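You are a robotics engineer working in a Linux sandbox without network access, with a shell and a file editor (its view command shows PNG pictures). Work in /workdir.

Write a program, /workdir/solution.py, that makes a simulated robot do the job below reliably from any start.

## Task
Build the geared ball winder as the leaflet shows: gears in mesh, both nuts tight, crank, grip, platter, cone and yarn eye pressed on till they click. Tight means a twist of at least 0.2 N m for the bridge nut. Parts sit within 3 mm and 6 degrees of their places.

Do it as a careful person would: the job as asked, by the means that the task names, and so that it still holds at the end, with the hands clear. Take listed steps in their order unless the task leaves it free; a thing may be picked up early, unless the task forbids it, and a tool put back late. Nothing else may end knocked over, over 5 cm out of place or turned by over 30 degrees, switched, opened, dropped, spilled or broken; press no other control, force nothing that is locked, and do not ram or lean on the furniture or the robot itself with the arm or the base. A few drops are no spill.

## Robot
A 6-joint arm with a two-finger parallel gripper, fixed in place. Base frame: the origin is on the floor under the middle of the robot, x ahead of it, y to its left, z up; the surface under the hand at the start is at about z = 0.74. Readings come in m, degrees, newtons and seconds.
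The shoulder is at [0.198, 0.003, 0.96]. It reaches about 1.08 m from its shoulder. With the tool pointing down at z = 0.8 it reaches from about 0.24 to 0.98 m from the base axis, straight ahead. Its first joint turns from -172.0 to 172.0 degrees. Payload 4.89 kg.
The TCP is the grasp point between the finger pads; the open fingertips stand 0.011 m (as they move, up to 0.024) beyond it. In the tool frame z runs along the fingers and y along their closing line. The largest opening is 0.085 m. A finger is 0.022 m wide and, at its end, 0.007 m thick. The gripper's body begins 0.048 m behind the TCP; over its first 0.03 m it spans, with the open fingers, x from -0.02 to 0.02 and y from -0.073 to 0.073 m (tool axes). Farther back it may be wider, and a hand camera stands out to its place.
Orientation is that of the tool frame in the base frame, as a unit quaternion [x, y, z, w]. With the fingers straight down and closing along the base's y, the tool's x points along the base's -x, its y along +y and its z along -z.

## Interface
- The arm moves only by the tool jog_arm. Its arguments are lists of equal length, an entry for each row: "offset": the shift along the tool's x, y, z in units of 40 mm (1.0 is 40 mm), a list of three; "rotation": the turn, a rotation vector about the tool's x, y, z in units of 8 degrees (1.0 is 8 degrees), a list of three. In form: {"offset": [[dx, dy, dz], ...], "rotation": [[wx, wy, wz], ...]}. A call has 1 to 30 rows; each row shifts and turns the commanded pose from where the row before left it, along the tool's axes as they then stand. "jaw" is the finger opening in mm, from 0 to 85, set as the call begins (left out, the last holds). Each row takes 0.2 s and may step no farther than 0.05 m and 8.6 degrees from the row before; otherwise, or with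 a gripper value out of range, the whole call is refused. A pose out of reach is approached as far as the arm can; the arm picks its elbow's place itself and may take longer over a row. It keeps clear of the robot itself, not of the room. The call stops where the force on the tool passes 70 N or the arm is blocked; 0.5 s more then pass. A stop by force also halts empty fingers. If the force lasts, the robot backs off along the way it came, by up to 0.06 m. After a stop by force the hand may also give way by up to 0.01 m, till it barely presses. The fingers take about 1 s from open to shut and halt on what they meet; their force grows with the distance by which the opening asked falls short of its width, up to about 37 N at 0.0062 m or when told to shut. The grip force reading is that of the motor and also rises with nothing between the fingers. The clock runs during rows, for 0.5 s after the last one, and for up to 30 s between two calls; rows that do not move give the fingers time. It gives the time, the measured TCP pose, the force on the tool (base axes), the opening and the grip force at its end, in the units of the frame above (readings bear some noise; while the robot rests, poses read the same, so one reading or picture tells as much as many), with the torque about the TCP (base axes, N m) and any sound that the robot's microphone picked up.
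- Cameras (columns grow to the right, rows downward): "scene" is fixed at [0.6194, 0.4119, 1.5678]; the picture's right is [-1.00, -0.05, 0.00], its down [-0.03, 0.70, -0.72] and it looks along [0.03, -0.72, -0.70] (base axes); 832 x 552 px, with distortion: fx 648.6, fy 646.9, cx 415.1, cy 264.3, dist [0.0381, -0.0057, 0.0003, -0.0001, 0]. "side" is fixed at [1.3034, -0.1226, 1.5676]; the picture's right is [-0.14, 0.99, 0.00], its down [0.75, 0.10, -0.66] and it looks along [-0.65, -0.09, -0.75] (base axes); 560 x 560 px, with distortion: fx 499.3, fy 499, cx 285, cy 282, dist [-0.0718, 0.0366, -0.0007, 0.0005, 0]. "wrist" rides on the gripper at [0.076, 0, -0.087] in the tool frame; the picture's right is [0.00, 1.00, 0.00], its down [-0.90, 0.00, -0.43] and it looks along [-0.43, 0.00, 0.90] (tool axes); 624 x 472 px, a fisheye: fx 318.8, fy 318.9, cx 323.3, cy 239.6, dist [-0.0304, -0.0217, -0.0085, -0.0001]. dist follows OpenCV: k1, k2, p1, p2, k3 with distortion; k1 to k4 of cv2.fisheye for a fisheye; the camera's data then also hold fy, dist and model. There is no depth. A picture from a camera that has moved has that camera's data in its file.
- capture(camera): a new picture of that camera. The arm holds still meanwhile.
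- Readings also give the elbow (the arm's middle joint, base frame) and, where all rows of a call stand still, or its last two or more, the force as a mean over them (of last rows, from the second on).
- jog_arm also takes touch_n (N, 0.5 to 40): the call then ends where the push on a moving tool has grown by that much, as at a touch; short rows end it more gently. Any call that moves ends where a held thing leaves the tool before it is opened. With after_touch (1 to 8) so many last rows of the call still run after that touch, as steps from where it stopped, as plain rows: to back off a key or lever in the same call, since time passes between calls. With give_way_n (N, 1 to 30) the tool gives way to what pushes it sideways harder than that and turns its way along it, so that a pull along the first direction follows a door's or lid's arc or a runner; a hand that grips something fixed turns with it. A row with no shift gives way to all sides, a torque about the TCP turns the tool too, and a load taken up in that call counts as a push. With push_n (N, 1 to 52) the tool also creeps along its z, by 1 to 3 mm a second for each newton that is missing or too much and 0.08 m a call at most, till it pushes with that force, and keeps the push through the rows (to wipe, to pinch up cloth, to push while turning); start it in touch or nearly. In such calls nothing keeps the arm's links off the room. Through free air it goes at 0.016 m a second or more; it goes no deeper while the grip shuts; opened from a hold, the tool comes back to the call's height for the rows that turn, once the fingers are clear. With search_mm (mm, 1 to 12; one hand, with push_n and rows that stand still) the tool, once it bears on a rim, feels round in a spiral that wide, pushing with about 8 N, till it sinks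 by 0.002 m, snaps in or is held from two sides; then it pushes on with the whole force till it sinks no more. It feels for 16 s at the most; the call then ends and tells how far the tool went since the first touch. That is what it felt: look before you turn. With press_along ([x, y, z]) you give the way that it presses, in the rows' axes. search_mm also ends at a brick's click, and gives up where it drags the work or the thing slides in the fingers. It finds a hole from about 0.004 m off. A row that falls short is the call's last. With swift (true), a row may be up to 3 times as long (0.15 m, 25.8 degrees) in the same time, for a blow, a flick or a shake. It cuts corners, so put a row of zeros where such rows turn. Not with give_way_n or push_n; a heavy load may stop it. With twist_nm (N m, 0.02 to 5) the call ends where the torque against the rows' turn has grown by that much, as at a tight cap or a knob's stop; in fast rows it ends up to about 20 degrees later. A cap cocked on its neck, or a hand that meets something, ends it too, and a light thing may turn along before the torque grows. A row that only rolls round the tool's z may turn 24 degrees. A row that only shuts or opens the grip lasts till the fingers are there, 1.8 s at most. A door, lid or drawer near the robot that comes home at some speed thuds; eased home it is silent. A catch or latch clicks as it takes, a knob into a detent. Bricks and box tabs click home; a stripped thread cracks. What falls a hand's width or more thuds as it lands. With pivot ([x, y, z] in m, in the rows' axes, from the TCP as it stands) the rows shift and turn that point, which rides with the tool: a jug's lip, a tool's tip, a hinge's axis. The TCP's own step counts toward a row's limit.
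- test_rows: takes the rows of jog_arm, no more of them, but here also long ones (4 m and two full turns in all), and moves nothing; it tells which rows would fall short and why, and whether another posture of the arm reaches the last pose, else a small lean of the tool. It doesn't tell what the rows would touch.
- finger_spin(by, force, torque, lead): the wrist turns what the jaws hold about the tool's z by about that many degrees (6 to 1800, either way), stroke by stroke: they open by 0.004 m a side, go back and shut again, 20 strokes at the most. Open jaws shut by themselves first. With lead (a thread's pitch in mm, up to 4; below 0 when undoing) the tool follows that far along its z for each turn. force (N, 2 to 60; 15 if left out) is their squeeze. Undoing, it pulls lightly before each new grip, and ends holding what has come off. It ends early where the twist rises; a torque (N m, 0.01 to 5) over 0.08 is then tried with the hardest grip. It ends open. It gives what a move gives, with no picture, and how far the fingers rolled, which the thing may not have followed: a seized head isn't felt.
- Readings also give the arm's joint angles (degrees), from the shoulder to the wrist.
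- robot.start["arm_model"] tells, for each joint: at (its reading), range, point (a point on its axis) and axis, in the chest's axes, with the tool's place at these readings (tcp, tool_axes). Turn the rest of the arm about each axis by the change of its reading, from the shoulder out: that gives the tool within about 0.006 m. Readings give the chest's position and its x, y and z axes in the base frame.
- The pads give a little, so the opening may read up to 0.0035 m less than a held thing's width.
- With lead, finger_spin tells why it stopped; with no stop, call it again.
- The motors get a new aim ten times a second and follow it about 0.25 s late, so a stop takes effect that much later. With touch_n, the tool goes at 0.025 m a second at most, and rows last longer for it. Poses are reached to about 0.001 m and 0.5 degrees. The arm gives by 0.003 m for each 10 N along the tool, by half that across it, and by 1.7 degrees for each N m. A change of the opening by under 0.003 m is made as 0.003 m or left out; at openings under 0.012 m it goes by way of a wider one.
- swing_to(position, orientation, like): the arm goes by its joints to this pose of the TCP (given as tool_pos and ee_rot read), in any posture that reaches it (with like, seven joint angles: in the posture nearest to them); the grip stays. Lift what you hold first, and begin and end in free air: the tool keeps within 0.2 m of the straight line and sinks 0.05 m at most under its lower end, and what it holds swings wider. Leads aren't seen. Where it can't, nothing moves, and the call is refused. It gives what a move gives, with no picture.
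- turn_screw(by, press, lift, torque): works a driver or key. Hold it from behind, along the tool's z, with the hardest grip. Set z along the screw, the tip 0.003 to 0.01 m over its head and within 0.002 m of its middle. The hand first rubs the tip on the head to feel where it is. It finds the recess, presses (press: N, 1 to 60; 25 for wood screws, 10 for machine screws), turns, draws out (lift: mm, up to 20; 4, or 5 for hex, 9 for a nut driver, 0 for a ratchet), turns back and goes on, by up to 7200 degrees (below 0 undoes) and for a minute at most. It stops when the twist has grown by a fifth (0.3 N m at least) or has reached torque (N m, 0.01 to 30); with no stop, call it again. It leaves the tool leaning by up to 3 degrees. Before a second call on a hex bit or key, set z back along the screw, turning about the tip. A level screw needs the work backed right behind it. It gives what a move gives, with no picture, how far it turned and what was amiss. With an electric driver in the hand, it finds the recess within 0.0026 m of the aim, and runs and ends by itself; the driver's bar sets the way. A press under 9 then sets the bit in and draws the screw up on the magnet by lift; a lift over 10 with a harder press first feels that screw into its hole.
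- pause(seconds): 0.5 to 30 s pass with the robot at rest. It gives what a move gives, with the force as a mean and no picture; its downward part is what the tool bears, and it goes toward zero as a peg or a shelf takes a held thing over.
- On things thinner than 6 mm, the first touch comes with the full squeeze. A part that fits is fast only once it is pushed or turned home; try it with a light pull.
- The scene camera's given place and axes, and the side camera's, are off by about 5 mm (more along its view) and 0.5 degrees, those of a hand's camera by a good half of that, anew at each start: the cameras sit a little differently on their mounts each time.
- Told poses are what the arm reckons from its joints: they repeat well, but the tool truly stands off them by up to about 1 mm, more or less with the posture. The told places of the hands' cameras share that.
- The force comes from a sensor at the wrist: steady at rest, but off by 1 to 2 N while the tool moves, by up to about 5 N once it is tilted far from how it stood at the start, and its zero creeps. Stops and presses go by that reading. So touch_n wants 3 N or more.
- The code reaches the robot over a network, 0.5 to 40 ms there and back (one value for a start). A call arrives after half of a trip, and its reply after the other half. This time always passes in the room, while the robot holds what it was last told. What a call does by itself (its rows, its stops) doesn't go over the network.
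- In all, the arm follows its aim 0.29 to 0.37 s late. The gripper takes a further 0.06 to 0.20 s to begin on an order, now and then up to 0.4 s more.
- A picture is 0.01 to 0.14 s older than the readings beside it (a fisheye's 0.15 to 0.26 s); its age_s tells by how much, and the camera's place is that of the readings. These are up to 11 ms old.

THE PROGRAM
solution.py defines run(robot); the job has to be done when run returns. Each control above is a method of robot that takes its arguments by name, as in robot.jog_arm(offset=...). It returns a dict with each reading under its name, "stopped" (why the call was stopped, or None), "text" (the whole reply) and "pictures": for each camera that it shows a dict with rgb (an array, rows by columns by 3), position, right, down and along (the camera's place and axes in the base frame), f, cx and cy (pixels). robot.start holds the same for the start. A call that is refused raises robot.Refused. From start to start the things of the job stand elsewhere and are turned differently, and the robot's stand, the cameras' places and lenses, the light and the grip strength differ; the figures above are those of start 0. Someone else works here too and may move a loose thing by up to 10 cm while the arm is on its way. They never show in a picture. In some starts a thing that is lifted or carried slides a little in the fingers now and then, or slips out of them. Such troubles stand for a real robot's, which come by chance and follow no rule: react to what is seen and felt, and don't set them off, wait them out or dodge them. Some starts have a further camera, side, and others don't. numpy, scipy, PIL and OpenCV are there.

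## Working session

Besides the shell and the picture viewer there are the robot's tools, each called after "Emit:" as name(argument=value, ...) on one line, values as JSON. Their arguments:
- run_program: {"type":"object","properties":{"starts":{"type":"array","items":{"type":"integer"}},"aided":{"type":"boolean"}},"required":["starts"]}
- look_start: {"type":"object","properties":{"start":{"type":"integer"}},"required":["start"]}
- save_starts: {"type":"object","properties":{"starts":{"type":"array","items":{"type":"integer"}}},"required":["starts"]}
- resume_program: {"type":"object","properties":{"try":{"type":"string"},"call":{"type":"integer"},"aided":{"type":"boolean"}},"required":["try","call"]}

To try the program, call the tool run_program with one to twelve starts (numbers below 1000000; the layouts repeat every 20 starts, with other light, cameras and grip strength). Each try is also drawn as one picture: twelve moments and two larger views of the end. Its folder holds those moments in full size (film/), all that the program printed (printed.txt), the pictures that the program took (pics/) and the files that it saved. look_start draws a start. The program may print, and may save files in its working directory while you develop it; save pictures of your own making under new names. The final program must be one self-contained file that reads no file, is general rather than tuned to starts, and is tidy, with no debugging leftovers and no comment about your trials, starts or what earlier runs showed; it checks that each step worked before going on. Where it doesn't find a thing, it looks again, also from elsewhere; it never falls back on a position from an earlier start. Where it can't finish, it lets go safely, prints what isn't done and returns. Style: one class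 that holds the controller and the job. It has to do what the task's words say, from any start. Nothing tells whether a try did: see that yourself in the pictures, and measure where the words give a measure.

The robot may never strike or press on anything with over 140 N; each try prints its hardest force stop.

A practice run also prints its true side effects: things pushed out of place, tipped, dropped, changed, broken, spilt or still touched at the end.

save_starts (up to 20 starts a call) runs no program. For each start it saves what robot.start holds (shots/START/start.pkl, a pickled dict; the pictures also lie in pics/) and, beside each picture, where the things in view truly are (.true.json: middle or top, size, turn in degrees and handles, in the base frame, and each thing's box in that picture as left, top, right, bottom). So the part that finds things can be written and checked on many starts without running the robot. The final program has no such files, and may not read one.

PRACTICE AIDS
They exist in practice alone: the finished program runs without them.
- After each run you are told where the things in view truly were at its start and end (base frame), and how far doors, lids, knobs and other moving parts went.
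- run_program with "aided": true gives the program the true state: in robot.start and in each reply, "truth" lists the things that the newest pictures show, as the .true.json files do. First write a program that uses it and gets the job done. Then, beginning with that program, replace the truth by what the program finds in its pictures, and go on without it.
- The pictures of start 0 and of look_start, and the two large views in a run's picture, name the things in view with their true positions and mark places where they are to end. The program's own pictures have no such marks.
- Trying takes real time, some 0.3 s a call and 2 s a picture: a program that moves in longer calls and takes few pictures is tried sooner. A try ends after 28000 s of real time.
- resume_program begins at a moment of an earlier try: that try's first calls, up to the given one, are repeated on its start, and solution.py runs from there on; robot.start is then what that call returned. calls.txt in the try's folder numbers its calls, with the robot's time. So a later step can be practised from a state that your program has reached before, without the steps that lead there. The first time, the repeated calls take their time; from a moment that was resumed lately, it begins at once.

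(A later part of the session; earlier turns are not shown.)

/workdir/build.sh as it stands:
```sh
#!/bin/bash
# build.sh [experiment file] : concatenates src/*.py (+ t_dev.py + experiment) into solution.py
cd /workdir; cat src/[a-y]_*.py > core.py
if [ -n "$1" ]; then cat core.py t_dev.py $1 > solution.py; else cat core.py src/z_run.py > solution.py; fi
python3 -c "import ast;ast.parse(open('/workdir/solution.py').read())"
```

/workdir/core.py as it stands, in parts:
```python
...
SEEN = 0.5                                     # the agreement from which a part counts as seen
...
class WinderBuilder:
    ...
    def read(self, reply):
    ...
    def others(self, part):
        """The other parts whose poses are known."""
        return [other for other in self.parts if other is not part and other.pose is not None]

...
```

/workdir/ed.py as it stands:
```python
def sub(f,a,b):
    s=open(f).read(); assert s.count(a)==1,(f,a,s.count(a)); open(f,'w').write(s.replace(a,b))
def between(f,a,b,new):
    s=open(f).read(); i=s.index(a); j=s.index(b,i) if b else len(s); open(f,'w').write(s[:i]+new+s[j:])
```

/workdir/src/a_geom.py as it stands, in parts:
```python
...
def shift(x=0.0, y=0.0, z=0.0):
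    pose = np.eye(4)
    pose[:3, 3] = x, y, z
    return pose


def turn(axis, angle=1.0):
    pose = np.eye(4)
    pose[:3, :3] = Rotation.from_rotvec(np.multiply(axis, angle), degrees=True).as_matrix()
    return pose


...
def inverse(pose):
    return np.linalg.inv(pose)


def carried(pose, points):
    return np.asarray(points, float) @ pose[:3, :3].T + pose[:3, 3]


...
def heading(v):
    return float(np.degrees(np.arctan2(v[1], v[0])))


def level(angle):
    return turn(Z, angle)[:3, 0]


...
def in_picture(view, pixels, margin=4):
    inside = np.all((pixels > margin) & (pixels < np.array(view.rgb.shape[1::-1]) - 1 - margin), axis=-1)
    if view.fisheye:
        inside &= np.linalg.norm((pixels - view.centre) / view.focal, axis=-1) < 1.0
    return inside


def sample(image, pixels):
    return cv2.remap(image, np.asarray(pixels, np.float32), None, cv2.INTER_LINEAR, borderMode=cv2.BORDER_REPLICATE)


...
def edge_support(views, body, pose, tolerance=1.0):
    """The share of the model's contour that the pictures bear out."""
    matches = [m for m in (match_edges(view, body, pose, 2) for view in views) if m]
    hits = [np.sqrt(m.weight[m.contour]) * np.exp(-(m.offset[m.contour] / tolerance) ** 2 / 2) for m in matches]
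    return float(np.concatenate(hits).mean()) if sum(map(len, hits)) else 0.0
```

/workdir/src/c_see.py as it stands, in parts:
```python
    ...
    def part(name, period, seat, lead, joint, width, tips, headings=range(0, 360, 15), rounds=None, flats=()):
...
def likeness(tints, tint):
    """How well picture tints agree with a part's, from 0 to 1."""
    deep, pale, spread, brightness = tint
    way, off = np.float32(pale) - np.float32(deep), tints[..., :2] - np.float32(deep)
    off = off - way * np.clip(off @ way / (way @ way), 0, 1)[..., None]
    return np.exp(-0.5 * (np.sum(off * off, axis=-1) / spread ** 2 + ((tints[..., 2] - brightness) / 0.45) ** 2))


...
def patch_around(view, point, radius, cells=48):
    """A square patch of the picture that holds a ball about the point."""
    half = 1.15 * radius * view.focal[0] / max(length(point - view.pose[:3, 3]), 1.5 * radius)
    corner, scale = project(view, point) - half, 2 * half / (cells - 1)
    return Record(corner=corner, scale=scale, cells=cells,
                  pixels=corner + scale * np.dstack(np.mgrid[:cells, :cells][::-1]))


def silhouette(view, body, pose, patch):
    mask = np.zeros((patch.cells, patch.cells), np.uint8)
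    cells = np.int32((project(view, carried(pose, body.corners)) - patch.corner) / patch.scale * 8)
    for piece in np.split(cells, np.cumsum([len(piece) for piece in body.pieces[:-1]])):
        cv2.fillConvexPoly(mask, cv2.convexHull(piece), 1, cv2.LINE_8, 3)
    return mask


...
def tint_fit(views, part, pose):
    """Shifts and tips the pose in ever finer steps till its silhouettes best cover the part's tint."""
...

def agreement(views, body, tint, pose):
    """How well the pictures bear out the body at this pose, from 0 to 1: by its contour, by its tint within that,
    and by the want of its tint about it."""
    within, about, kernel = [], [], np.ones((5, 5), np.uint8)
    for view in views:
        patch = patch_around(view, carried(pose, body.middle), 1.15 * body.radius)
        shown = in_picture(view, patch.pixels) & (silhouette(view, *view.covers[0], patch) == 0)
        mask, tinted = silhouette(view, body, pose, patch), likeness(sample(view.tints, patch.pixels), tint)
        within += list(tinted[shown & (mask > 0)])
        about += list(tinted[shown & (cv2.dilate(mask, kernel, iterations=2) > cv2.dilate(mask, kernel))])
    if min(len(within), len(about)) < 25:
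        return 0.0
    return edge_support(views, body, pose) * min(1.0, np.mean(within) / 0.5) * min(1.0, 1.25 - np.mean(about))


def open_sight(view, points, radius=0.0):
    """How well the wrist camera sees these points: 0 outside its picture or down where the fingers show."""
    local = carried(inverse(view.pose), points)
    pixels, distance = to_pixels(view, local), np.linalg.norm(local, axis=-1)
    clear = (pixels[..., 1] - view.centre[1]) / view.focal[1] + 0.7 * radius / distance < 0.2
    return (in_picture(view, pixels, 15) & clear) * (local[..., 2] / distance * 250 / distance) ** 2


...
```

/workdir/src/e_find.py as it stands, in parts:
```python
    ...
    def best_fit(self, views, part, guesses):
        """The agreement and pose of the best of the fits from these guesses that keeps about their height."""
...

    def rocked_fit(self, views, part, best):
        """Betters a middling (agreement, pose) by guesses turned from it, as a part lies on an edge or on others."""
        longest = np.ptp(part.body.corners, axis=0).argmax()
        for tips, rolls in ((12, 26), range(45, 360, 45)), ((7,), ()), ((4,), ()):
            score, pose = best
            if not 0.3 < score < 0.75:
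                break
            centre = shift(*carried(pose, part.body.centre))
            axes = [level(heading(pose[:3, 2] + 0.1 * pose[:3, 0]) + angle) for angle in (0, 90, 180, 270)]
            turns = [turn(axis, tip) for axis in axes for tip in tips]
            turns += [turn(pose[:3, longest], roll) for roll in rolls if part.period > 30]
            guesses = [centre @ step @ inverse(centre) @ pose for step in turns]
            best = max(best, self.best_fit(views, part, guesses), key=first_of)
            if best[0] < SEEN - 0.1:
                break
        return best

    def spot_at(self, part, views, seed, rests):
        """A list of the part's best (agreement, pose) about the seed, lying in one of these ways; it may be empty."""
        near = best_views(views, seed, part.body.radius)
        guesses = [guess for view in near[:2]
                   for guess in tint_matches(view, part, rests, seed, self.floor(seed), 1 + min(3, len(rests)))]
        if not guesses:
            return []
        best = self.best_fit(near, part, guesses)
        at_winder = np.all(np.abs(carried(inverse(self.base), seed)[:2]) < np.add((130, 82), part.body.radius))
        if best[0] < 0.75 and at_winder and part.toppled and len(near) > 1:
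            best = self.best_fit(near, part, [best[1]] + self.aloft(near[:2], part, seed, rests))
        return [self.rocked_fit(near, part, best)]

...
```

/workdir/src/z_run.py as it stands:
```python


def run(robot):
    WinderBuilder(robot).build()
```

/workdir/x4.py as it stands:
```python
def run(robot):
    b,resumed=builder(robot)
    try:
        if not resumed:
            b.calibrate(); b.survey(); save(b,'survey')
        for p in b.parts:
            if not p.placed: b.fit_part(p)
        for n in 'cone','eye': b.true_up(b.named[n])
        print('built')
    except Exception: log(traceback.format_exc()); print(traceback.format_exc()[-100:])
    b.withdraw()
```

View /workdir/v/a.png

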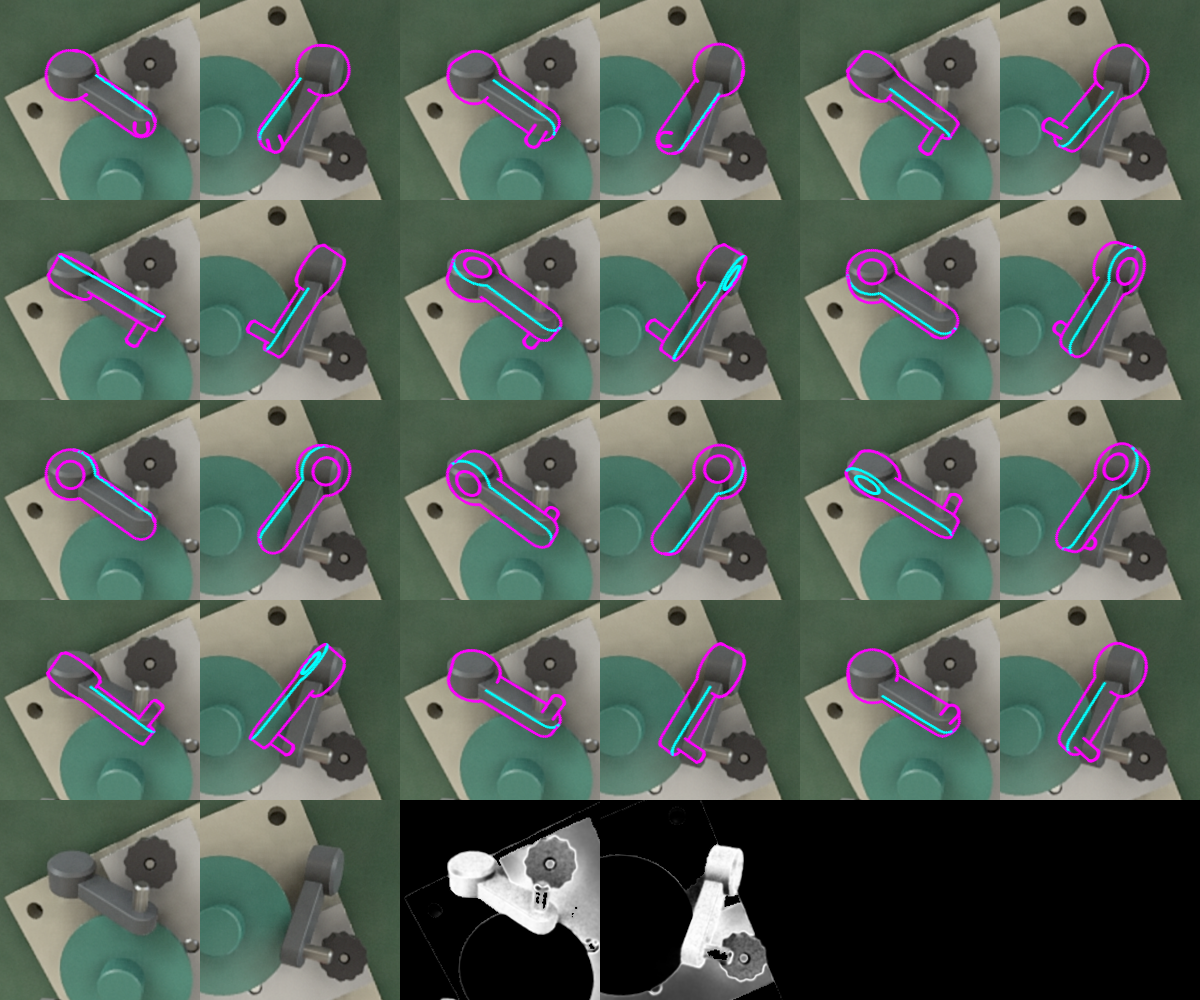

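```bash
cd /workdir && python3 - <<'E'
exec(open('/workdir/ed.py').read())
between('src/e_find.py','    def rocked_fit','    def spot_at','''    def rocked_fit(self, views, part, best):
        """Betters a middling (agreement, pose) by guesses turned from it, as a part lies on an edge or on others."""
        longest = np.ptp(part.body.corners, axis=0).argmax()
        for tips, rolls in ((12, 26), ()), ((7,), range(0, 360 if part.period > 30 else 1, 45)), ((4,), ()):
            score, pose = best
            if not 0.3 < score < 0.75:
                break
            centre = shift(*carried(pose, part.body.centre))
            about = inverse(centre) @ pose
            axes = [level(heading(pose[:3, 2] + 0.1 * pose[:3, 0]) + angle) for angle in (0, 90, 180, 270)]
            guesses = [centre @ turn(axis, tip) @ about for axis in axes for tip in tips]
            if part.toppled and len(views) > 1:
                guesses += [tint_fit(views, part, centre @ turn(pose[:3, longest], roll) @ about) for roll in rolls]
            best = max(best, self.best_fit(views, part, guesses), key=first_of)
            if best[0] < SEEN - 0.1:
                break
        return best

''')
between('src/c_see.py','def agreement(','def open_sight','''def agreement(views, body, tint, pose):
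    """How well the pictures bear out the body at this pose, from 0 to 1: by its contour, by its tint within that,
    by the want of its tint about it, and by how much of it they show."""
    within, about, area, kernel = [], [], 0, np.ones((5, 5), np.uint8)
    for view in views:
        patch = patch_around(view, carried(pose, body.middle), 1.15 * body.radius)
        shown = in_picture(view, patch.pixels) & (silhouette(view, *view.covers[0], patch) == 0)
        mask, tinted = silhouette(view, body, pose, patch), likeness(sample(view.tints, patch.pixels), tint)
        within += list(tinted[shown & (mask > 0)])
        about += list(tinted[shown & (cv2.dilate(mask, kernel, iterations=2) > cv2.dilate(mask, kernel))])
        area += mask.sum() / len(views)
    if min(len(within), len(about)) < 25:
        return 0.0
    shares = np.minimum(1.0, [np.mean(within) / 0.5, 1.25 - np.mean(about), len(within) / area / 0.7])
    return edge_support(views, body, pose) * shares.prod()


''')
E
./build.sh x8.py; OMP_NUM_THREADS=1 python3 d20.py 029_start4 crank nut
```

```text
029_start4 nut 11s [(np.float64(0.66), [-12.0, 102.0, -13.0], 178, 0.04), (np.float64(0.01), [-114.0, 13.0, 8.0], 0, 0.21)]
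029_start4 nut 18s [(np.float64(0.67), [30.0, -87.0, -13.0], 0, 0.05), (np.float64(0.11), [-40.0, 72.0, 6.0], 0, 0.33)]
029_start4 crank 55s [(np.float64(0.69), [41.0, -57.0, 29.0], 68, 0.15), (np.float64(0.65), [40.0, -57.0, 30.0], 68, 0.14)]
```

View /workdir/v/a.png

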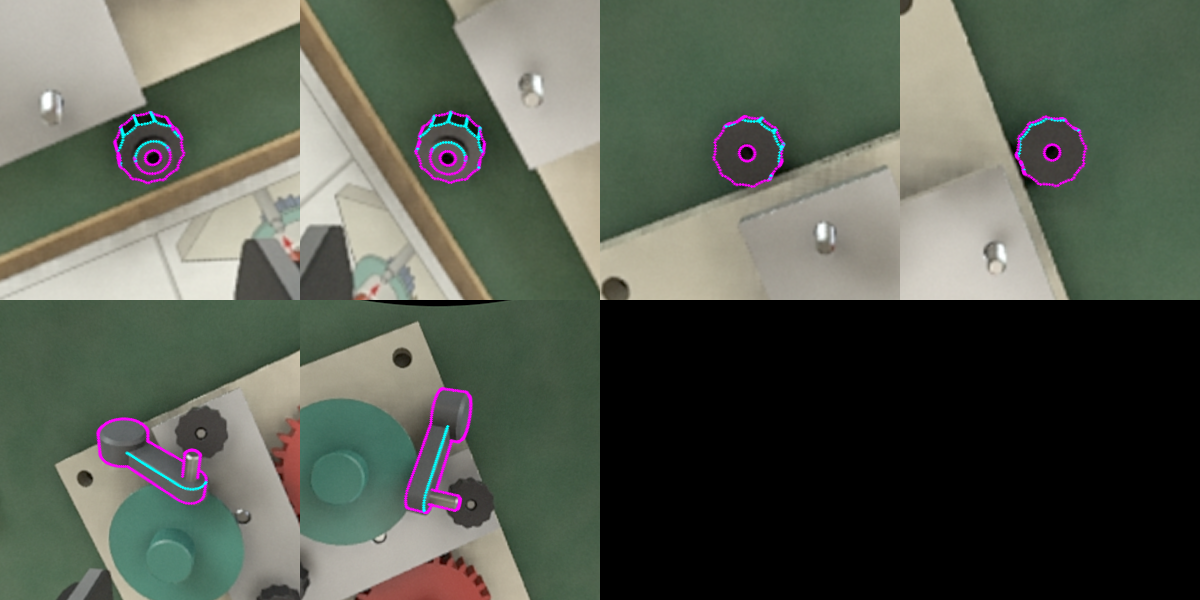

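```bash
cd /workdir && cp -r src src_bak4 && ./build.sh x4.py
```

```text
(no output)
```

Emit:
run_program(starts=[40,43,45,31,38,27,32,33,39,48,30,34])

```text
start 40: the program ran to its end; ended at 1329 s after 647 calls; force stops 0; side effects: winder cone on the floor; picture: runs/030_start40/film.png
truly, at the start (base frame, m): large gear middle [0.892, -0.159, 0.766], turned -42.0 degrees; middle gear middle [0.781, -0.138, 0.754], turned -135.0 degrees; small gear middle [0.841, -0.012, 0.766], turned -158.0 degrees; gear bridge middle [0.958, -0.074, 0.76], turned -135.0 degrees; bridge spacer middle [0.718, -0.12, 0.755], turned 67.0 degrees; bridge spacer middle [0.622, -0.213, 0.755], turned 172.0 degrees; guide pillar middle [0.442, -0.647, 0.792], turned -135.0 degrees; bridge nut middle [0.535, -0.231, 0.756], turned 94.0 degrees; bridge nut middle [0.809, -0.212, 0.756], turned 42.0 degrees; winder crank middle [0.397, -0.616, 0.761], turned 24.0 degrees; crank grip middle [0.45, -0.523, 0.76], turned 41.0 degrees; cone platter middle [0.537, -0.596, 0.758], turned 121.0 degrees; winding cone middle [0.242, -0.705, 0.759], turned 40.0 degrees; yarn eye middle [0.409, -0.403, 0.756], turned -113.0 degrees; ball winder kit board middle [0.647, -0.286, 0.753], turned -135.0 degrees; ball winder base middle [0.679, -0.318, 0.777], turned -135.0 degrees
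truly, at the end (base frame, m): large gear middle [0.722, -0.276, 0.789], turned -51.0 degrees; middle gear middle [0.672, -0.325, 0.777], turned -100.0 degrees; small gear middle [0.642, -0.355, 0.789], turned -167.0 degrees; gear bridge middle [0.672, -0.325, 0.787], turned -135.0 degrees; bridge spacer middle [0.712, -0.364, 0.776], turned 52.0 degrees; bridge spacer middle [0.632, -0.285, 0.776], turned 159.0 degrees; guide pillar middle [0.442, -0.647, 0.792], turned -135.0 degrees; bridge nut middle [0.632, -0.285, 0.799], turned 41.0 degrees; bridge nut middle [0.712, -0.365, 0.799], turned 25.0 degrees; winder crank middle [0.738, -0.259, 0.81], turned -135.0 degrees; crank grip middle [0.45, -0.523, 0.76], turned 41.0 degrees; cone platter middle [0.642, -0.355, 0.808], turned 136.0 degrees; winding cone middle [0.199, -0.349, 0.021], turned 115.0 degrees; yarn eye middle [0.435, -0.399, 0.756], turned -83.0 degrees; cream napkin middle [0.414, -0.826, 0.762], its own corners [[0.521, -0.835, 0.741], [0.407, -0.893, 0.741], [0.343, -0.919, 0.741], [0.431, -0.766, 0.785]], 24% lying open
 locate
    raise LookupError(f"the {part.name} was not found")
LookupError: the cone was not found

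start 43: the program ran to its end; ended at 1169 s after 795 calls; force stops 0; side effects: none; picture: runs/030_start43/film.png
truly, at the start (base frame, m): large gear middle [0.618, -0.021, 0.766], turned 58.0 degrees; middle gear middle [0.64, -0.138, 0.754], turned -135.0 degrees; small gear middle [0.728, -0.2, 0.766], turned 38.0 degrees; gear bridge middle [0.817, -0.074, 0.76], turned -135.0 degrees; bridge spacer middle [0.519, -0.197, 0.755], turned -73.0 degrees; bridge spacer middle [0.498, -0.122, 0.755], turned -72.0 degrees; guide pillar middle [0.301, -0.647, 0.792], turned -135.0 degrees; bridge nut middle [0.411, -0.278, 0.756], turned -153.0 degrees; bridge nut middle [0.465, -0.18, 0.756], turned -49.0 degrees; winder crank middle [0.211, -0.487, 0.761], turned 105.0 degrees; crank grip middle [0.172, -0.552, 0.76], turned -87.0 degrees; cone platter middle [0.343, -0.465, 0.758], turned -57.0 degrees; winding cone middle [0.425, -0.751, 0.761], turned -103.0 degrees; yarn eye middle [0.295, -0.398, 0.756], turned 141.0 degrees; cream napkin middle [0.272, -0.826, 0.762], its own corners [[0.38, -0.835, 0.741], [0.266, -0.893, 0.741], [0.202, -0.919, 0.741], [0.289, -0.766, 0.785]], 24% lying open; ball winder base middle [0.537, -0.318, 0.777], turned -135.0 degrees
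truly, at the end (base frame, m): large gear middle [0.58, -0.277, 0.789], turned 22.0 degrees; middle gear middle [0.53, -0.325, 0.777], turned -102.0 degrees; small gear middle [0.501, -0.356, 0.789], turned 15.0 degrees; gear bridge middle [0.531, -0.326, 0.787], turned -135.0 degrees; bridge spacer middle [0.57, -0.365, 0.776], turned -89.0 degrees; bridge spacer middle [0.491, -0.285, 0.776], turned -83.0 degrees; guide pillar middle [0.427, -0.353, 0.795], turned -114.0 degrees; bridge nut middle [0.57, -0.365, 0.799], turned 166.0 degrees; bridge nut middle [0.491, -0.286, 0.799], turned -78.0 degrees; winder crank middle [0.596, -0.26, 0.81], turned -135.0 degrees; crank grip middle [0.617, -0.24, 0.827], turned -2.0 degrees; cone platter middle [0.501, -0.356, 0.808], turned -26.0 degrees; winding cone middle [0.499, -0.358, 0.846], turned -135.0 degrees; yarn eye middle [0.427, -0.353, 0.845], turned 46.0 degrees; ball winder base middle [0.538, -0.318, 0.777], turned -135.0 degrees; ball winder kit board middle [0.506, -0.286, 0.753], turned -135.0 degrees
built

start 45: the program ran to its end; ended at 1110 s after 599 calls; force stops 0; side effects: none; picture: runs/030_start45/film.png
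truly, at the start (base frame, m): large gear middle [0.81, -0.131, 0.766], turned -135.0 degrees; middle gear middle [0.693, -0.047, 0.754], turned 145.0 degrees; small gear middle [0.644, 0.042, 0.766], turned 37.0 degrees; gear bridge middle [0.887, -0.004, 0.76], turned -135.0 degrees; bridge spacer middle [0.722, -0.114, 0.755], turned 152.0 degrees; bridge spacer middle [0.638, -0.075, 0.755], turned 53.0 degrees; guide pillar middle [0.371, -0.576, 0.792], turned -135.0 degrees; bridge nut middle [0.622, -0.029, 0.756], turned 164.0 degrees; bridge nut middle [0.489, -0.204, 0.756], turned 158.0 degrees; winder crank middle [0.323, -0.501, 0.761], turned -79.0 degrees; crank grip middle [0.535, -0.524, 0.754], turned 4.0 degrees; cone platter middle [0.346, -0.305, 0.758], turned -50.0 degrees; winding cone middle [0.47, -0.46, 0.769], turned -46.0 degrees; yarn eye middle [0.249, -0.445, 0.756], turned -71.0 degrees; ball winder kit board middle [0.576, -0.216, 0.753], turned -135.0 degrees; ball winder base middle [0.608, -0.247, 0.777], turned -135.0 degrees
truly, at the end (base frame, m): large gear middle [0.651, -0.205, 0.789], turned -147.0 degrees; middle gear middle [0.602, -0.255, 0.777], turned 169.0 degrees; small gear middle [0.572, -0.285, 0.789], turned 15.0 degrees; gear bridge middle [0.602, -0.254, 0.787], turned -135.0 degrees; bridge spacer middle [0.561, -0.215, 0.776], turned 152.0 degrees; bridge spacer middle [0.641, -0.294, 0.776], turned 32.0 degrees; guide pillar middle [0.497, -0.283, 0.795], turned -107.0 degrees; bridge nut middle [0.641, -0.294, 0.799], turned 145.0 degrees; bridge nut middle [0.562, -0.215, 0.799], turned 134.0 degrees; winder crank middle [0.668, -0.189, 0.81], turned -135.0 degrees; crank grip middle [0.688,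 -0.169, 0.827], turned 69.0 degrees; cone platter middle [0.572, -0.285, 0.808], turned -37.0 degrees; winding cone middle [0.57, -0.287, 0.846], turned -135.0 degrees; yarn eye middle [0.497, -0.283, 0.845], turned 45.0 degrees; ball winder base middle [0.608, -0.248, 0.777], turned -135.0 degrees; ball winder kit board middle [0.576, -0.216, 0.753], turned -135.0 degrees
built

start 31: the program ran to its end; ended at 1119 s after 563 calls; force stops 0; side effects: none; picture: runs/030_start31/film.png
truly, at the start (base frame, m): large gear middle [0.739, -0.272, 0.766], turned -135.0 degrees; middle gear middle [0.64, -0.209, 0.754], turned -135.0 degrees; small gear middle [0.69, -0.154, 0.766], turned -108.0 degrees; gear bridge middle [0.817, -0.145, 0.76], turned -135.0 degrees; bridge spacer middle [0.436, -0.294, 0.755], turned 58.0 degrees; bridge spacer middle [0.569, -0.182, 0.755], turned -64.0 degrees; guide pillar middle [0.301, -0.718, 0.792], turned -135.0 degrees; bridge nut middle [0.392, -0.344, 0.756], turned -1.0 degrees; bridge nut middle [0.352, -0.39, 0.756], turned -7.0 degrees; winder crank middle [0.161, -0.62, 0.761], turned 24.0 degrees; crank grip middle [0.256, -0.635, 0.76], turned -161.0 degrees; cone platter middle [0.203, -0.507, 0.758], turned 46.0 degrees; winding cone middle [0.367, -0.556, 0.769], turned -19.0 degrees; yarn eye middle [0.32, -0.771, 0.756], turned 120.0 degrees; ball winder kit board middle [0.506, -0.357, 0.753], turned -135.0 degrees; ball winder base middle [0.537, -0.389, 0.777], turned -135.0 degrees
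truly, at the end (base frame, m): large gear middle [0.58, -0.347, 0.789], turned -147.0 degrees; middle gear middle [0.53, -0.396, 0.777], turned -101.0 degrees; small gear middle [0.5, -0.426, 0.789], turned -136.0 degrees; gear bridge middle [0.53, -0.396, 0.787], turned -135.0 degrees; bridge spacer middle [0.491, -0.357, 0.776], turned 59.0 degrees; bridge spacer middle [0.57, -0.435, 0.776], turned -96.0 degrees; guide pillar middle [0.426, -0.424, 0.795], turned -107.0 degrees; bridge nut middle [0.57, -0.435, 0.799], turned -54.0 degrees; bridge nut middle [0.491, -0.356, 0.799], turned -48.0 degrees; winder crank middle [0.596, -0.33, 0.81], turned -134.0 degrees; crank grip middle [0.616, -0.31, 0.827], turned 14.0 degrees; cone platter middle [0.5, -0.426, 0.808], turned 75.0 degrees; winding cone middle [0.498, -0.428, 0.846], turned -134.0 degrees; yarn eye middle [0.426, -0.424, 0.845], turned 47.0 degrees; ball winder base middle [0.537, -0.389, 0.777], turned -135.0 degrees; ball winder kit board middle [0.506, -0.357, 0.753], turned -135.0 degrees
built

start 38: the program ran to its end; ended at 1298 s after 679 calls; force stops 0; side effects: none; picture: runs/030_start38/film.png
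truly, at the start (base frame, m): large gear middle [0.739, -0.272, 0.766], turned -135.0 degrees; middle gear middle [0.63, -0.201, 0.754], turned -147.0 degrees; small gear middle [0.757, -0.051, 0.766], turned -118.0 degrees; gear bridge middle [0.817, -0.145, 0.76], turned -135.0 degrees; bridge spacer middle [0.542, -0.174, 0.755], turned -28.0 degrees; bridge spacer middle [0.535, -0.219, 0.755], turned 78.0 degrees; guide pillar middle [0.301, -0.718, 0.792], turned -135.0 degrees; bridge nut middle [0.687, -0.392, 0.756], turned 36.0 degrees; bridge nut middle [0.424, -0.263, 0.756], turned -68.0 degrees; winder crank middle [0.279, -0.493, 0.761], turned 49.0 degrees; crank grip middle [0.183, -0.564, 0.76], turned -105.0 degrees; cone platter middle [0.37, -0.607, 0.758], turned -16.0 degrees; winding cone middle [0.236, -0.584, 0.769], turned -80.0 degrees; yarn eye middle [0.238, -0.733, 0.748], turned 39.0 degrees; ball winder kit board middle [0.506, -0.357, 0.753], turned -135.0 degrees; ball winder base middle [0.538, -0.389, 0.777], turned -135.0 degrees
truly, at the end (base frame, m): large gear middle [0.58, -0.347, 0.789], turned -148.0 degrees; middle gear middle [0.531, -0.396, 0.777], turned -101.0 degrees; small gear middle [0.501, -0.426, 0.789], turned -166.0 degrees; gear bridge middle [0.531, -0.396, 0.787], turned -135.0 degrees; bridge spacer middle [0.491, -0.356, 0.776], turned -46.0 degrees; bridge spacer middle [0.57, -0.435, 0.776], turned 77.0 degrees; guide pillar middle [0.427, -0.423, 0.795], turned -105.0 degrees; bridge nut middle [0.491, -0.356, 0.799], turned -16.0 degrees; bridge nut middle [0.57, -0.435, 0.799], turned -108.0 degrees; winder crank middle [0.597, -0.33, 0.81], turned -136.0 degrees; crank grip middle [0.617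, -0.31, 0.827], turned -168.0 degrees; cone platter middle [0.501, -0.426, 0.808], turned -1.0 degrees; winding cone middle [0.499, -0.428, 0.846], turned -136.0 degrees; yarn eye middle [0.427, -0.423, 0.845], turned -135.0 degrees; ball winder base middle [0.538, -0.389, 0.777], turned -135.0 degrees; ball winder kit board middle [0.506, -0.357, 0.753], turned -135.0 degrees
built

start 27: the program ran to its end; ended at 1134 s after 614 calls; force stops 0; side effects: none; picture: runs/030_start27/film.png
truly, at the start (base frame, m): large gear middle [0.739, -0.201, 0.766], turned -135.0 degrees; middle gear middle [0.658, -0.143, 0.754], turned 149.0 degrees; small gear middle [0.631, -0.04, 0.766], turned -158.0 degrees; gear bridge middle [0.817, -0.074, 0.76], turned -135.0 degrees; bridge spacer middle [0.373, -0.246, 0.755], turned -125.0 degrees; bridge spacer middle [0.481, -0.191, 0.755], turned -135.0 degrees; guide pillar middle [0.301, -0.647, 0.792], turned -135.0 degrees; bridge nut middle [0.441, -0.212, 0.756], turned 71.0 degrees; bridge nut middle [0.521, -0.114, 0.756], turned 49.0 degrees; winder crank middle [0.344, -0.472, 0.761], turned -120.0 degrees; crank grip middle [0.251, -0.354, 0.76], turned 130.0 degrees; cone platter middle [0.39, -0.6, 0.758], turned 70.0 degrees; winding cone middle [0.291, -0.536, 0.77], turned 135.0 degrees; yarn eye middle [0.25, -0.628, 0.756], turned 106.0 degrees; ball winder base middle [0.538, -0.318, 0.777], turned -135.0 degrees; ball winder kit board middle [0.506, -0.286, 0.753], turned -135.0 degrees
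truly, at the end (base frame, m): large gear middle [0.58, -0.276, 0.789], turned -147.0 degrees; middle gear middle [0.531, -0.325, 0.777], turned -169.0 degrees; small gear middle [0.501, -0.355, 0.789], turned 165.0 degrees; gear bridge middle [0.531, -0.326, 0.787], turned -135.0 degrees; bridge spacer middle [0.49, -0.285, 0.776], turned -150.0 degrees; bridge spacer middle [0.57, -0.365, 0.776], turned -150.0 degrees; guide pillar middle [0.426, -0.354, 0.795], turned -121.0 degrees; bridge nut middle [0.491, -0.285, 0.799], turned 50.0 degrees; bridge nut middle [0.57, -0.365, 0.799], turned -2.0 degrees; winder crank middle [0.597, -0.259, 0.81], turned -136.0 degrees; crank grip middle [0.617, -0.24, 0.827], turned -126.0 degrees; cone platter middle [0.501, -0.355, 0.808], turned 101.0 degrees; winding cone middle [0.499, -0.357, 0.846], turned -136.0 degrees; yarn eye middle [0.426, -0.354, 0.845], turned 46.0 degrees; ball winder base middle [0.537, -0.318, 0.777], turned -135.0 degrees; ball winder kit board middle [0.506, -0.286, 0.753], turned -135.0 degrees
built

start 32: the program ran to its end; ended at 1138 s after 607 calls; force stops 0; side effects: none; picture: runs/030_start32/film.png
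truly, at the start (base frame, m): large gear middle [0.88, -0.201, 0.766], turned -135.0 degrees; middle gear middle [0.72, -0.083, 0.754], turned 18.0 degrees; small gear middle [0.817, -0.077, 0.766], turned -29.0 degrees; gear bridge middle [0.958, -0.074, 0.76], turned -135.0 degrees; bridge spacer middle [0.577, -0.182, 0.755], turned -17.0 degrees; bridge spacer middle [0.841, -0.3, 0.755], turned 145.0 degrees; guide pillar middle [0.442, -0.647, 0.792], turned -135.0 degrees; bridge nut middle [0.645, -0.203, 0.756], turned -78.0 degrees; bridge nut middle [0.525, -0.278, 0.756], turned 122.0 degrees; winder crank middle [0.473, -0.432, 0.761], turned -135.0 degrees; crank grip middle [0.358, -0.532, 0.76], turned -124.0 degrees; cone platter middle [0.516, -0.571, 0.758], turned -87.0 degrees; winding cone middle [0.408, -0.415, 0.769], turned 24.0 degrees; yarn eye middle [0.438, -0.506, 0.756], turned 84.0 degrees
truly, at the end (base frame, m): large gear middle [0.721, -0.276, 0.789], turned -147.0 degrees; middle gear middle [0.672, -0.325, 0.777], turned 57.0 degrees; small gear middle [0.642, -0.355, 0.789], turned -49.0 degrees; gear bridge middle [0.672, -0.325, 0.787], turned -135.0 degrees; bridge spacer middle [0.633, -0.286, 0.776], turned -32.0 degrees; bridge spacer middle [0.712, -0.365, 0.776], turned 127.0 degrees; guide pillar middle [0.568, -0.353, 0.795], turned -108.0 degrees; bridge nut middle [0.633, -0.285, 0.799], turned -110.0 degrees; bridge nut middle [0.712, -0.364, 0.799], turned 104.0 degrees; winder crank middle [0.738, -0.26, 0.81], turned -135.0 degrees; crank grip middle [0.759, -0.24, 0.827], turned -175.0 degrees; cone platter middle [0.642, -0.355, 0.808], turned -75.0 degrees; winding cone middle [0.64, -0.357, 0.846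], turned -139.0 degrees; yarn eye middle [0.568, -0.353, 0.845], turned 45.0 degrees; ball winder base middle [0.679, -0.318, 0.777], turned -135.0 degrees; ball winder kit board middle [0.647, -0.286, 0.753], turned -135.0 degrees
built

start 33: the program ran to its end; ended at 1042 s after 560 calls; force stops 0; side effects: none; picture: runs/030_start33/film.png
truly, at the start (base frame, m): large gear middle [0.774, -0.307, 0.766], turned -135.0 degrees; middle gear middle [0.627, -0.206, 0.754], turned -100.0 degrees; small gear middle [0.733, -0.087, 0.766], turned -77.0 degrees; gear bridge middle [0.852, -0.18, 0.76], turned -135.0 degrees; bridge spacer middle [0.497, -0.306, 0.755], turned -143.0 degrees; bridge spacer middle [0.529, -0.27, 0.755], turned -127.0 degrees; guide pillar middle [0.336, -0.753, 0.792], turned -135.0 degrees; bridge nut middle [0.474, -0.346, 0.756], turned 138.0 degrees; bridge nut middle [0.403, -0.41, 0.756], turned -135.0 degrees; winder crank middle [0.377, -0.548, 0.761], turned 38.0 degrees; crank grip middle [0.236, -0.618, 0.76], turned -121.0 degrees; cone platter middle [0.422, -0.697, 0.758], turned 29.0 degrees; winding cone middle [0.3, -0.526, 0.769], turned -18.0 degrees; yarn eye middle [0.444, -0.605, 0.756], turned -41.0 degrees
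truly, at the end (base frame, m): large gear middle [0.615, -0.382, 0.789], turned -147.0 degrees; middle gear middle [0.566, -0.431, 0.777], turned -56.0 degrees; small gear middle [0.536, -0.462, 0.789], turned -105.0 degrees; gear bridge middle [0.566, -0.431, 0.787], turned -135.0 degrees; bridge spacer middle [0.605, -0.471, 0.776], turned -157.0 degrees; bridge spacer middle [0.526, -0.392, 0.776], turned -129.0 degrees; guide pillar middle [0.462, -0.459, 0.795], turned -108.0 degrees; bridge nut middle [0.606, -0.471, 0.799], turned 101.0 degrees; bridge nut middle [0.527, -0.392, 0.799], turned -179.0 degrees; winder crank middle [0.632, -0.365, 0.81], turned -135.0 degrees; crank grip middle [0.652, -0.345, 0.827], turned 170.0 degrees; cone platter middle [0.536, -0.462, 0.808], turned 40.0 degrees; winding cone middle [0.534, -0.464, 0.846], turned -136.0 degrees; yarn eye middle [0.462, -0.459, 0.845], turned 45.0 degrees; ball winder base middle [0.573, -0.424, 0.777], turned -135.0 degrees; ball winder kit board middle [0.541, -0.392, 0.753], turned -135.0 degrees
built

start 39: the program ran to its end; ended at 1099 s after 615 calls; force stops 0; side effects: none; picture: runs/030_start39/film.png
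truly, at the start (base frame, m): large gear middle [0.704, -0.166, 0.766], turned -135.0 degrees; middle gear middle [0.546, -0.031, 0.754], turned -17.0 degrees; small gear middle [0.695, 0.04, 0.766], turned 37.0 degrees; gear bridge middle [0.781, -0.039, 0.76], turned -135.0 degrees; bridge spacer middle [0.492, -0.071, 0.755], turned -172.0 degrees; bridge spacer middle [0.601, -0.156, 0.755], turned 7.0 degrees; guide pillar middle [0.265, -0.612, 0.792], turned -135.0 degrees; bridge nut middle [0.46, -0.155, 0.756], turned -49.0 degrees; bridge nut middle [0.624, -0.319, 0.756], turned 53.0 degrees; winder crank middle [0.24, -0.358, 0.761], turned 53.0 degrees; crank grip middle [0.19, -0.611, 0.755], turned 175.0 degrees; cone platter middle [0.329, -0.542, 0.758], turned 70.0 degrees; winding cone middle [0.148, -0.411, 0.77], turned 173.0 degrees; yarn eye middle [0.179, -0.503, 0.756], turned 68.0 degrees; ball winder base middle [0.502, -0.283, 0.777], turned -135.0 degrees; ball winder kit board middle [0.47, -0.251, 0.753], turned -135.0 degrees
truly, at the end (base frame, m): large gear middle [0.544, -0.241, 0.789], turned -147.0 degrees; middle gear middle [0.495, -0.29, 0.777], turned 11.0 degrees; small gear middle [0.465, -0.32, 0.789], turned -15.0 degrees; gear bridge middle [0.495, -0.29, 0.787], turned -135.0 degrees; bridge spacer middle [0.535, -0.329, 0.776], turned 160.0 degrees; bridge spacer middle [0.456, -0.251, 0.776], turned -7.0 degrees; guide pillar middle [0.391, -0.318, 0.795], turned -108.0 degrees; bridge nut middle [0.535, -0.329, 0.799], turned -107.0 degrees; bridge nut middle [0.456, -0.25, 0.799], turned 38.0 degrees; winder crank middle [0.561, -0.224, 0.81], turned -135.0 degrees; crank grip middle [0.581, -0.204, 0.827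], turned 179.0 degrees; cone platter middle [0.465, -0.32, 0.808], turned 99.0 degrees; winding cone middle [0.463, -0.322, 0.846], turned -136.0 degrees; yarn eye middle [0.391, -0.318, 0.845], turned 46.0 degrees; ball winder base middle [0.502, -0.283, 0.777], turned -135.0 degrees; ball winder kit board middle [0.47, -0.251, 0.753], turned -135.0 degrees
built

start 48: the program ran to its end; ended at 1124 s after 594 calls; force stops 0; side effects: none; picture: runs/030_start48/film.png
truly, at the start (base frame, m): large gear middle [0.916, -0.237, 0.766], turned -135.0 degrees; middle gear middle [0.811, -0.148, 0.754], turned -173.0 degrees; small gear middle [0.853, -0.021, 0.766], turned 110.0 degrees; gear bridge middle [0.993, -0.11, 0.76], turned -135.0 degrees; bridge spacer middle [0.641, -0.258, 0.755], turned 132.0 degrees; bridge spacer middle [0.618, -0.233, 0.755], turned -118.0 degrees; guide pillar middle [0.477, -0.682, 0.792], turned -135.0 degrees; bridge nut middle [0.605, -0.314, 0.756], turned -130.0 degrees; bridge nut middle [0.549, -0.321, 0.756], turned 118.0 degrees; winder crank middle [0.518, -0.472, 0.761], turned 94.0 degrees; crank grip middle [0.408, -0.42, 0.76], turned 149.0 degrees; cone platter middle [0.535, -0.602, 0.758], turned -59.0 degrees; winding cone middle [0.408, -0.737, 0.759], turned -59.0 degrees; yarn eye middle [0.354, -0.549, 0.756], turned 66.0 degrees
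truly, at the end (base frame, m): large gear middle [0.757, -0.312, 0.789], turned -135.0 degrees; middle gear middle [0.707, -0.361, 0.777], turned -147.0 degrees; small gear middle [0.678, -0.391, 0.789], turned 75.0 degrees; gear bridge middle [0.707, -0.36, 0.787], turned -135.0 degrees; bridge spacer middle [0.747, -0.4, 0.776], turned 128.0 degrees; bridge spacer middle [0.667, -0.32, 0.776], turned -133.0 degrees; guide pillar middle [0.603, -0.388, 0.795], turned -105.0 degrees; bridge nut middle [0.747, -0.4, 0.799], turned -168.0 degrees; bridge nut middle [0.668, -0.321, 0.799], turned 103.0 degrees; winder crank middle [0.774, -0.295, 0.81], turned -135.0 degrees; crank grip middle [0.794, -0.275, 0.827], turned -169.0 degrees; cone platter middle [0.678, -0.391, 0.808], turned -42.0 degrees; winding cone middle [0.676, -0.393, 0.846], turned -135.0 degrees; yarn eye middle [0.603, -0.388, 0.845], turned 45.0 degrees; ball winder base middle [0.714, -0.354, 0.777], turned -135.0 degrees; ball winder kit board middle [0.682, -0.322, 0.753], turned -135.0 degrees
built

start 30: the program ran to its end; ended at 1105 s after 573 calls; force stops 0; side effects: none; picture: runs/030_start30/film.png
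truly, at the start (base frame, m): large gear middle [0.774, -0.237, 0.766], turned -135.0 degrees; middle gear middle [0.675, -0.173, 0.754], turned -135.0 degrees; small gear middle [0.702, -0.037, 0.766], turned -57.0 degrees; gear bridge middle [0.852, -0.11, 0.76], turned -135.0 degrees; bridge spacer middle [0.43, -0.297, 0.755], turned 73.0 degrees; bridge spacer middle [0.484, -0.274, 0.755], turned -80.0 degrees; guide pillar middle [0.336, -0.682, 0.792], turned -135.0 degrees; bridge nut middle [0.448, -0.24, 0.756], turned -17.0 degrees; bridge nut middle [0.542, -0.234, 0.756], turned 89.0 degrees; winder crank middle [0.243, -0.663, 0.759], turned -179.0 degrees; crank grip middle [0.332, -0.549, 0.76], turned -73.0 degrees; cone platter middle [0.429, -0.644, 0.758], turned 86.0 degrees; winding cone middle [0.388, -0.809, 0.759], turned 114.0 degrees; yarn eye middle [0.24, -0.549, 0.756], turned 148.0 degrees; ball winder kit board middle [0.541, -0.322, 0.753], turned -135.0 degrees; ball winder base middle [0.573, -0.354, 0.777], turned -135.0 degrees
truly, at the end (base frame, m): large gear middle [0.615, -0.312, 0.789], turned -135.0 degrees; middle gear middle [0.566, -0.361, 0.777], turned -101.0 degrees; small gear middle [0.536, -0.391, 0.789], turned -105.0 degrees; gear bridge middle [0.565, -0.36, 0.787], turned -135.0 degrees; bridge spacer middle [0.526, -0.321, 0.776], turned 72.0 degrees; bridge spacer middle [0.606, -0.399, 0.776], turned -78.0 degrees; guide pillar middle [0.462, -0.388, 0.795], turned -111.0 degrees; bridge nut middle [0.526, -0.321, 0.799], turned -78.0 degrees; bridge nut middle [0.605, -0.4, 0.799], turned 33.0 degrees; winder crank middle [0.632, -0.295, 0.81], turned -136.0 degrees; crank grip middle [0.652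, -0.275, 0.827], turned 175.0 degrees; cone platter middle [0.536, -0.391, 0.808], turned 118.0 degrees; winding cone middle [0.534, -0.393, 0.846], turned -134.0 degrees; yarn eye middle [0.462, -0.388, 0.845], turned 46.0 degrees; ball winder base middle [0.573, -0.354, 0.777], turned -135.0 degrees; ball winder kit board middle [0.541, -0.322, 0.753], turned -135.0 degrees
built

start 34: the program ran to its end; ended at 1112 s after 570 calls; force stops 0; side effects: none; picture: runs/030_start34/film.png
truly, at the start (base frame, m): large gear middle [0.896, -0.183, 0.766], turned 43.0 degrees; middle gear middle [0.766, -0.103, 0.754], turned -17.0 degrees; small gear middle [0.832, -0.002, 0.766], turned 77.0 degrees; gear bridge middle [0.958, -0.074, 0.76], turned -135.0 degrees; bridge spacer middle [0.734, -0.16, 0.755], turned 95.0 degrees; bridge spacer middle [0.655, -0.147, 0.755], turned 1.0 degrees; guide pillar middle [0.442, -0.647, 0.792], turned -135.0 degrees; bridge nut middle [0.591, -0.225, 0.756], turned 151.0 degrees; bridge nut middle [0.758, -0.385, 0.756], turned 119.0 degrees; winder crank middle [0.347, -0.397, 0.761], turned 161.0 degrees; crank grip middle [0.431, -0.459, 0.76], turned -122.0 degrees; cone platter middle [0.354, -0.585, 0.758], turned -24.0 degrees; winding cone middle [0.477, -0.705, 0.767], turned -175.0 degrees; yarn eye middle [0.468, -0.407, 0.756], turned 179.0 degrees
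truly, at the end (base frame, m): large gear middle [0.721, -0.277, 0.789], turned 32.0 degrees; middle gear middle [0.672, -0.326, 0.777], turned 12.0 degrees; small gear middle [0.642, -0.356, 0.789], turned 44.0 degrees; gear bridge middle [0.672, -0.326, 0.787], turned -135.0 degrees; bridge spacer middle [0.712, -0.365, 0.776], turned 66.0 degrees; bridge spacer middle [0.632, -0.285, 0.776], turned -9.0 degrees; guide pillar middle [0.568, -0.353, 0.795], turned -105.0 degrees; bridge nut middle [0.712, -0.365, 0.799], turned 132.0 degrees; bridge nut middle [0.633, -0.286, 0.799], turned 102.0 degrees; winder crank middle [0.738, -0.26, 0.81], turned -136.0 degrees; crank grip middle [0.759, -0.24, 0.827], turned 161.0 degrees; cone platter middle [0.642, -0.356, 0.808], turned 7.0 degrees; winding cone middle [0.64, -0.358, 0.846], turned -133.0 degrees; yarn eye middle [0.568, -0.353, 0.845], turned 46.0 degrees; ball winder base middle [0.679, -0.318, 0.777], turned -135.0 degrees; ball winder kit board middle [0.647, -0.286, 0.753], turned -135.0 degrees
built
```

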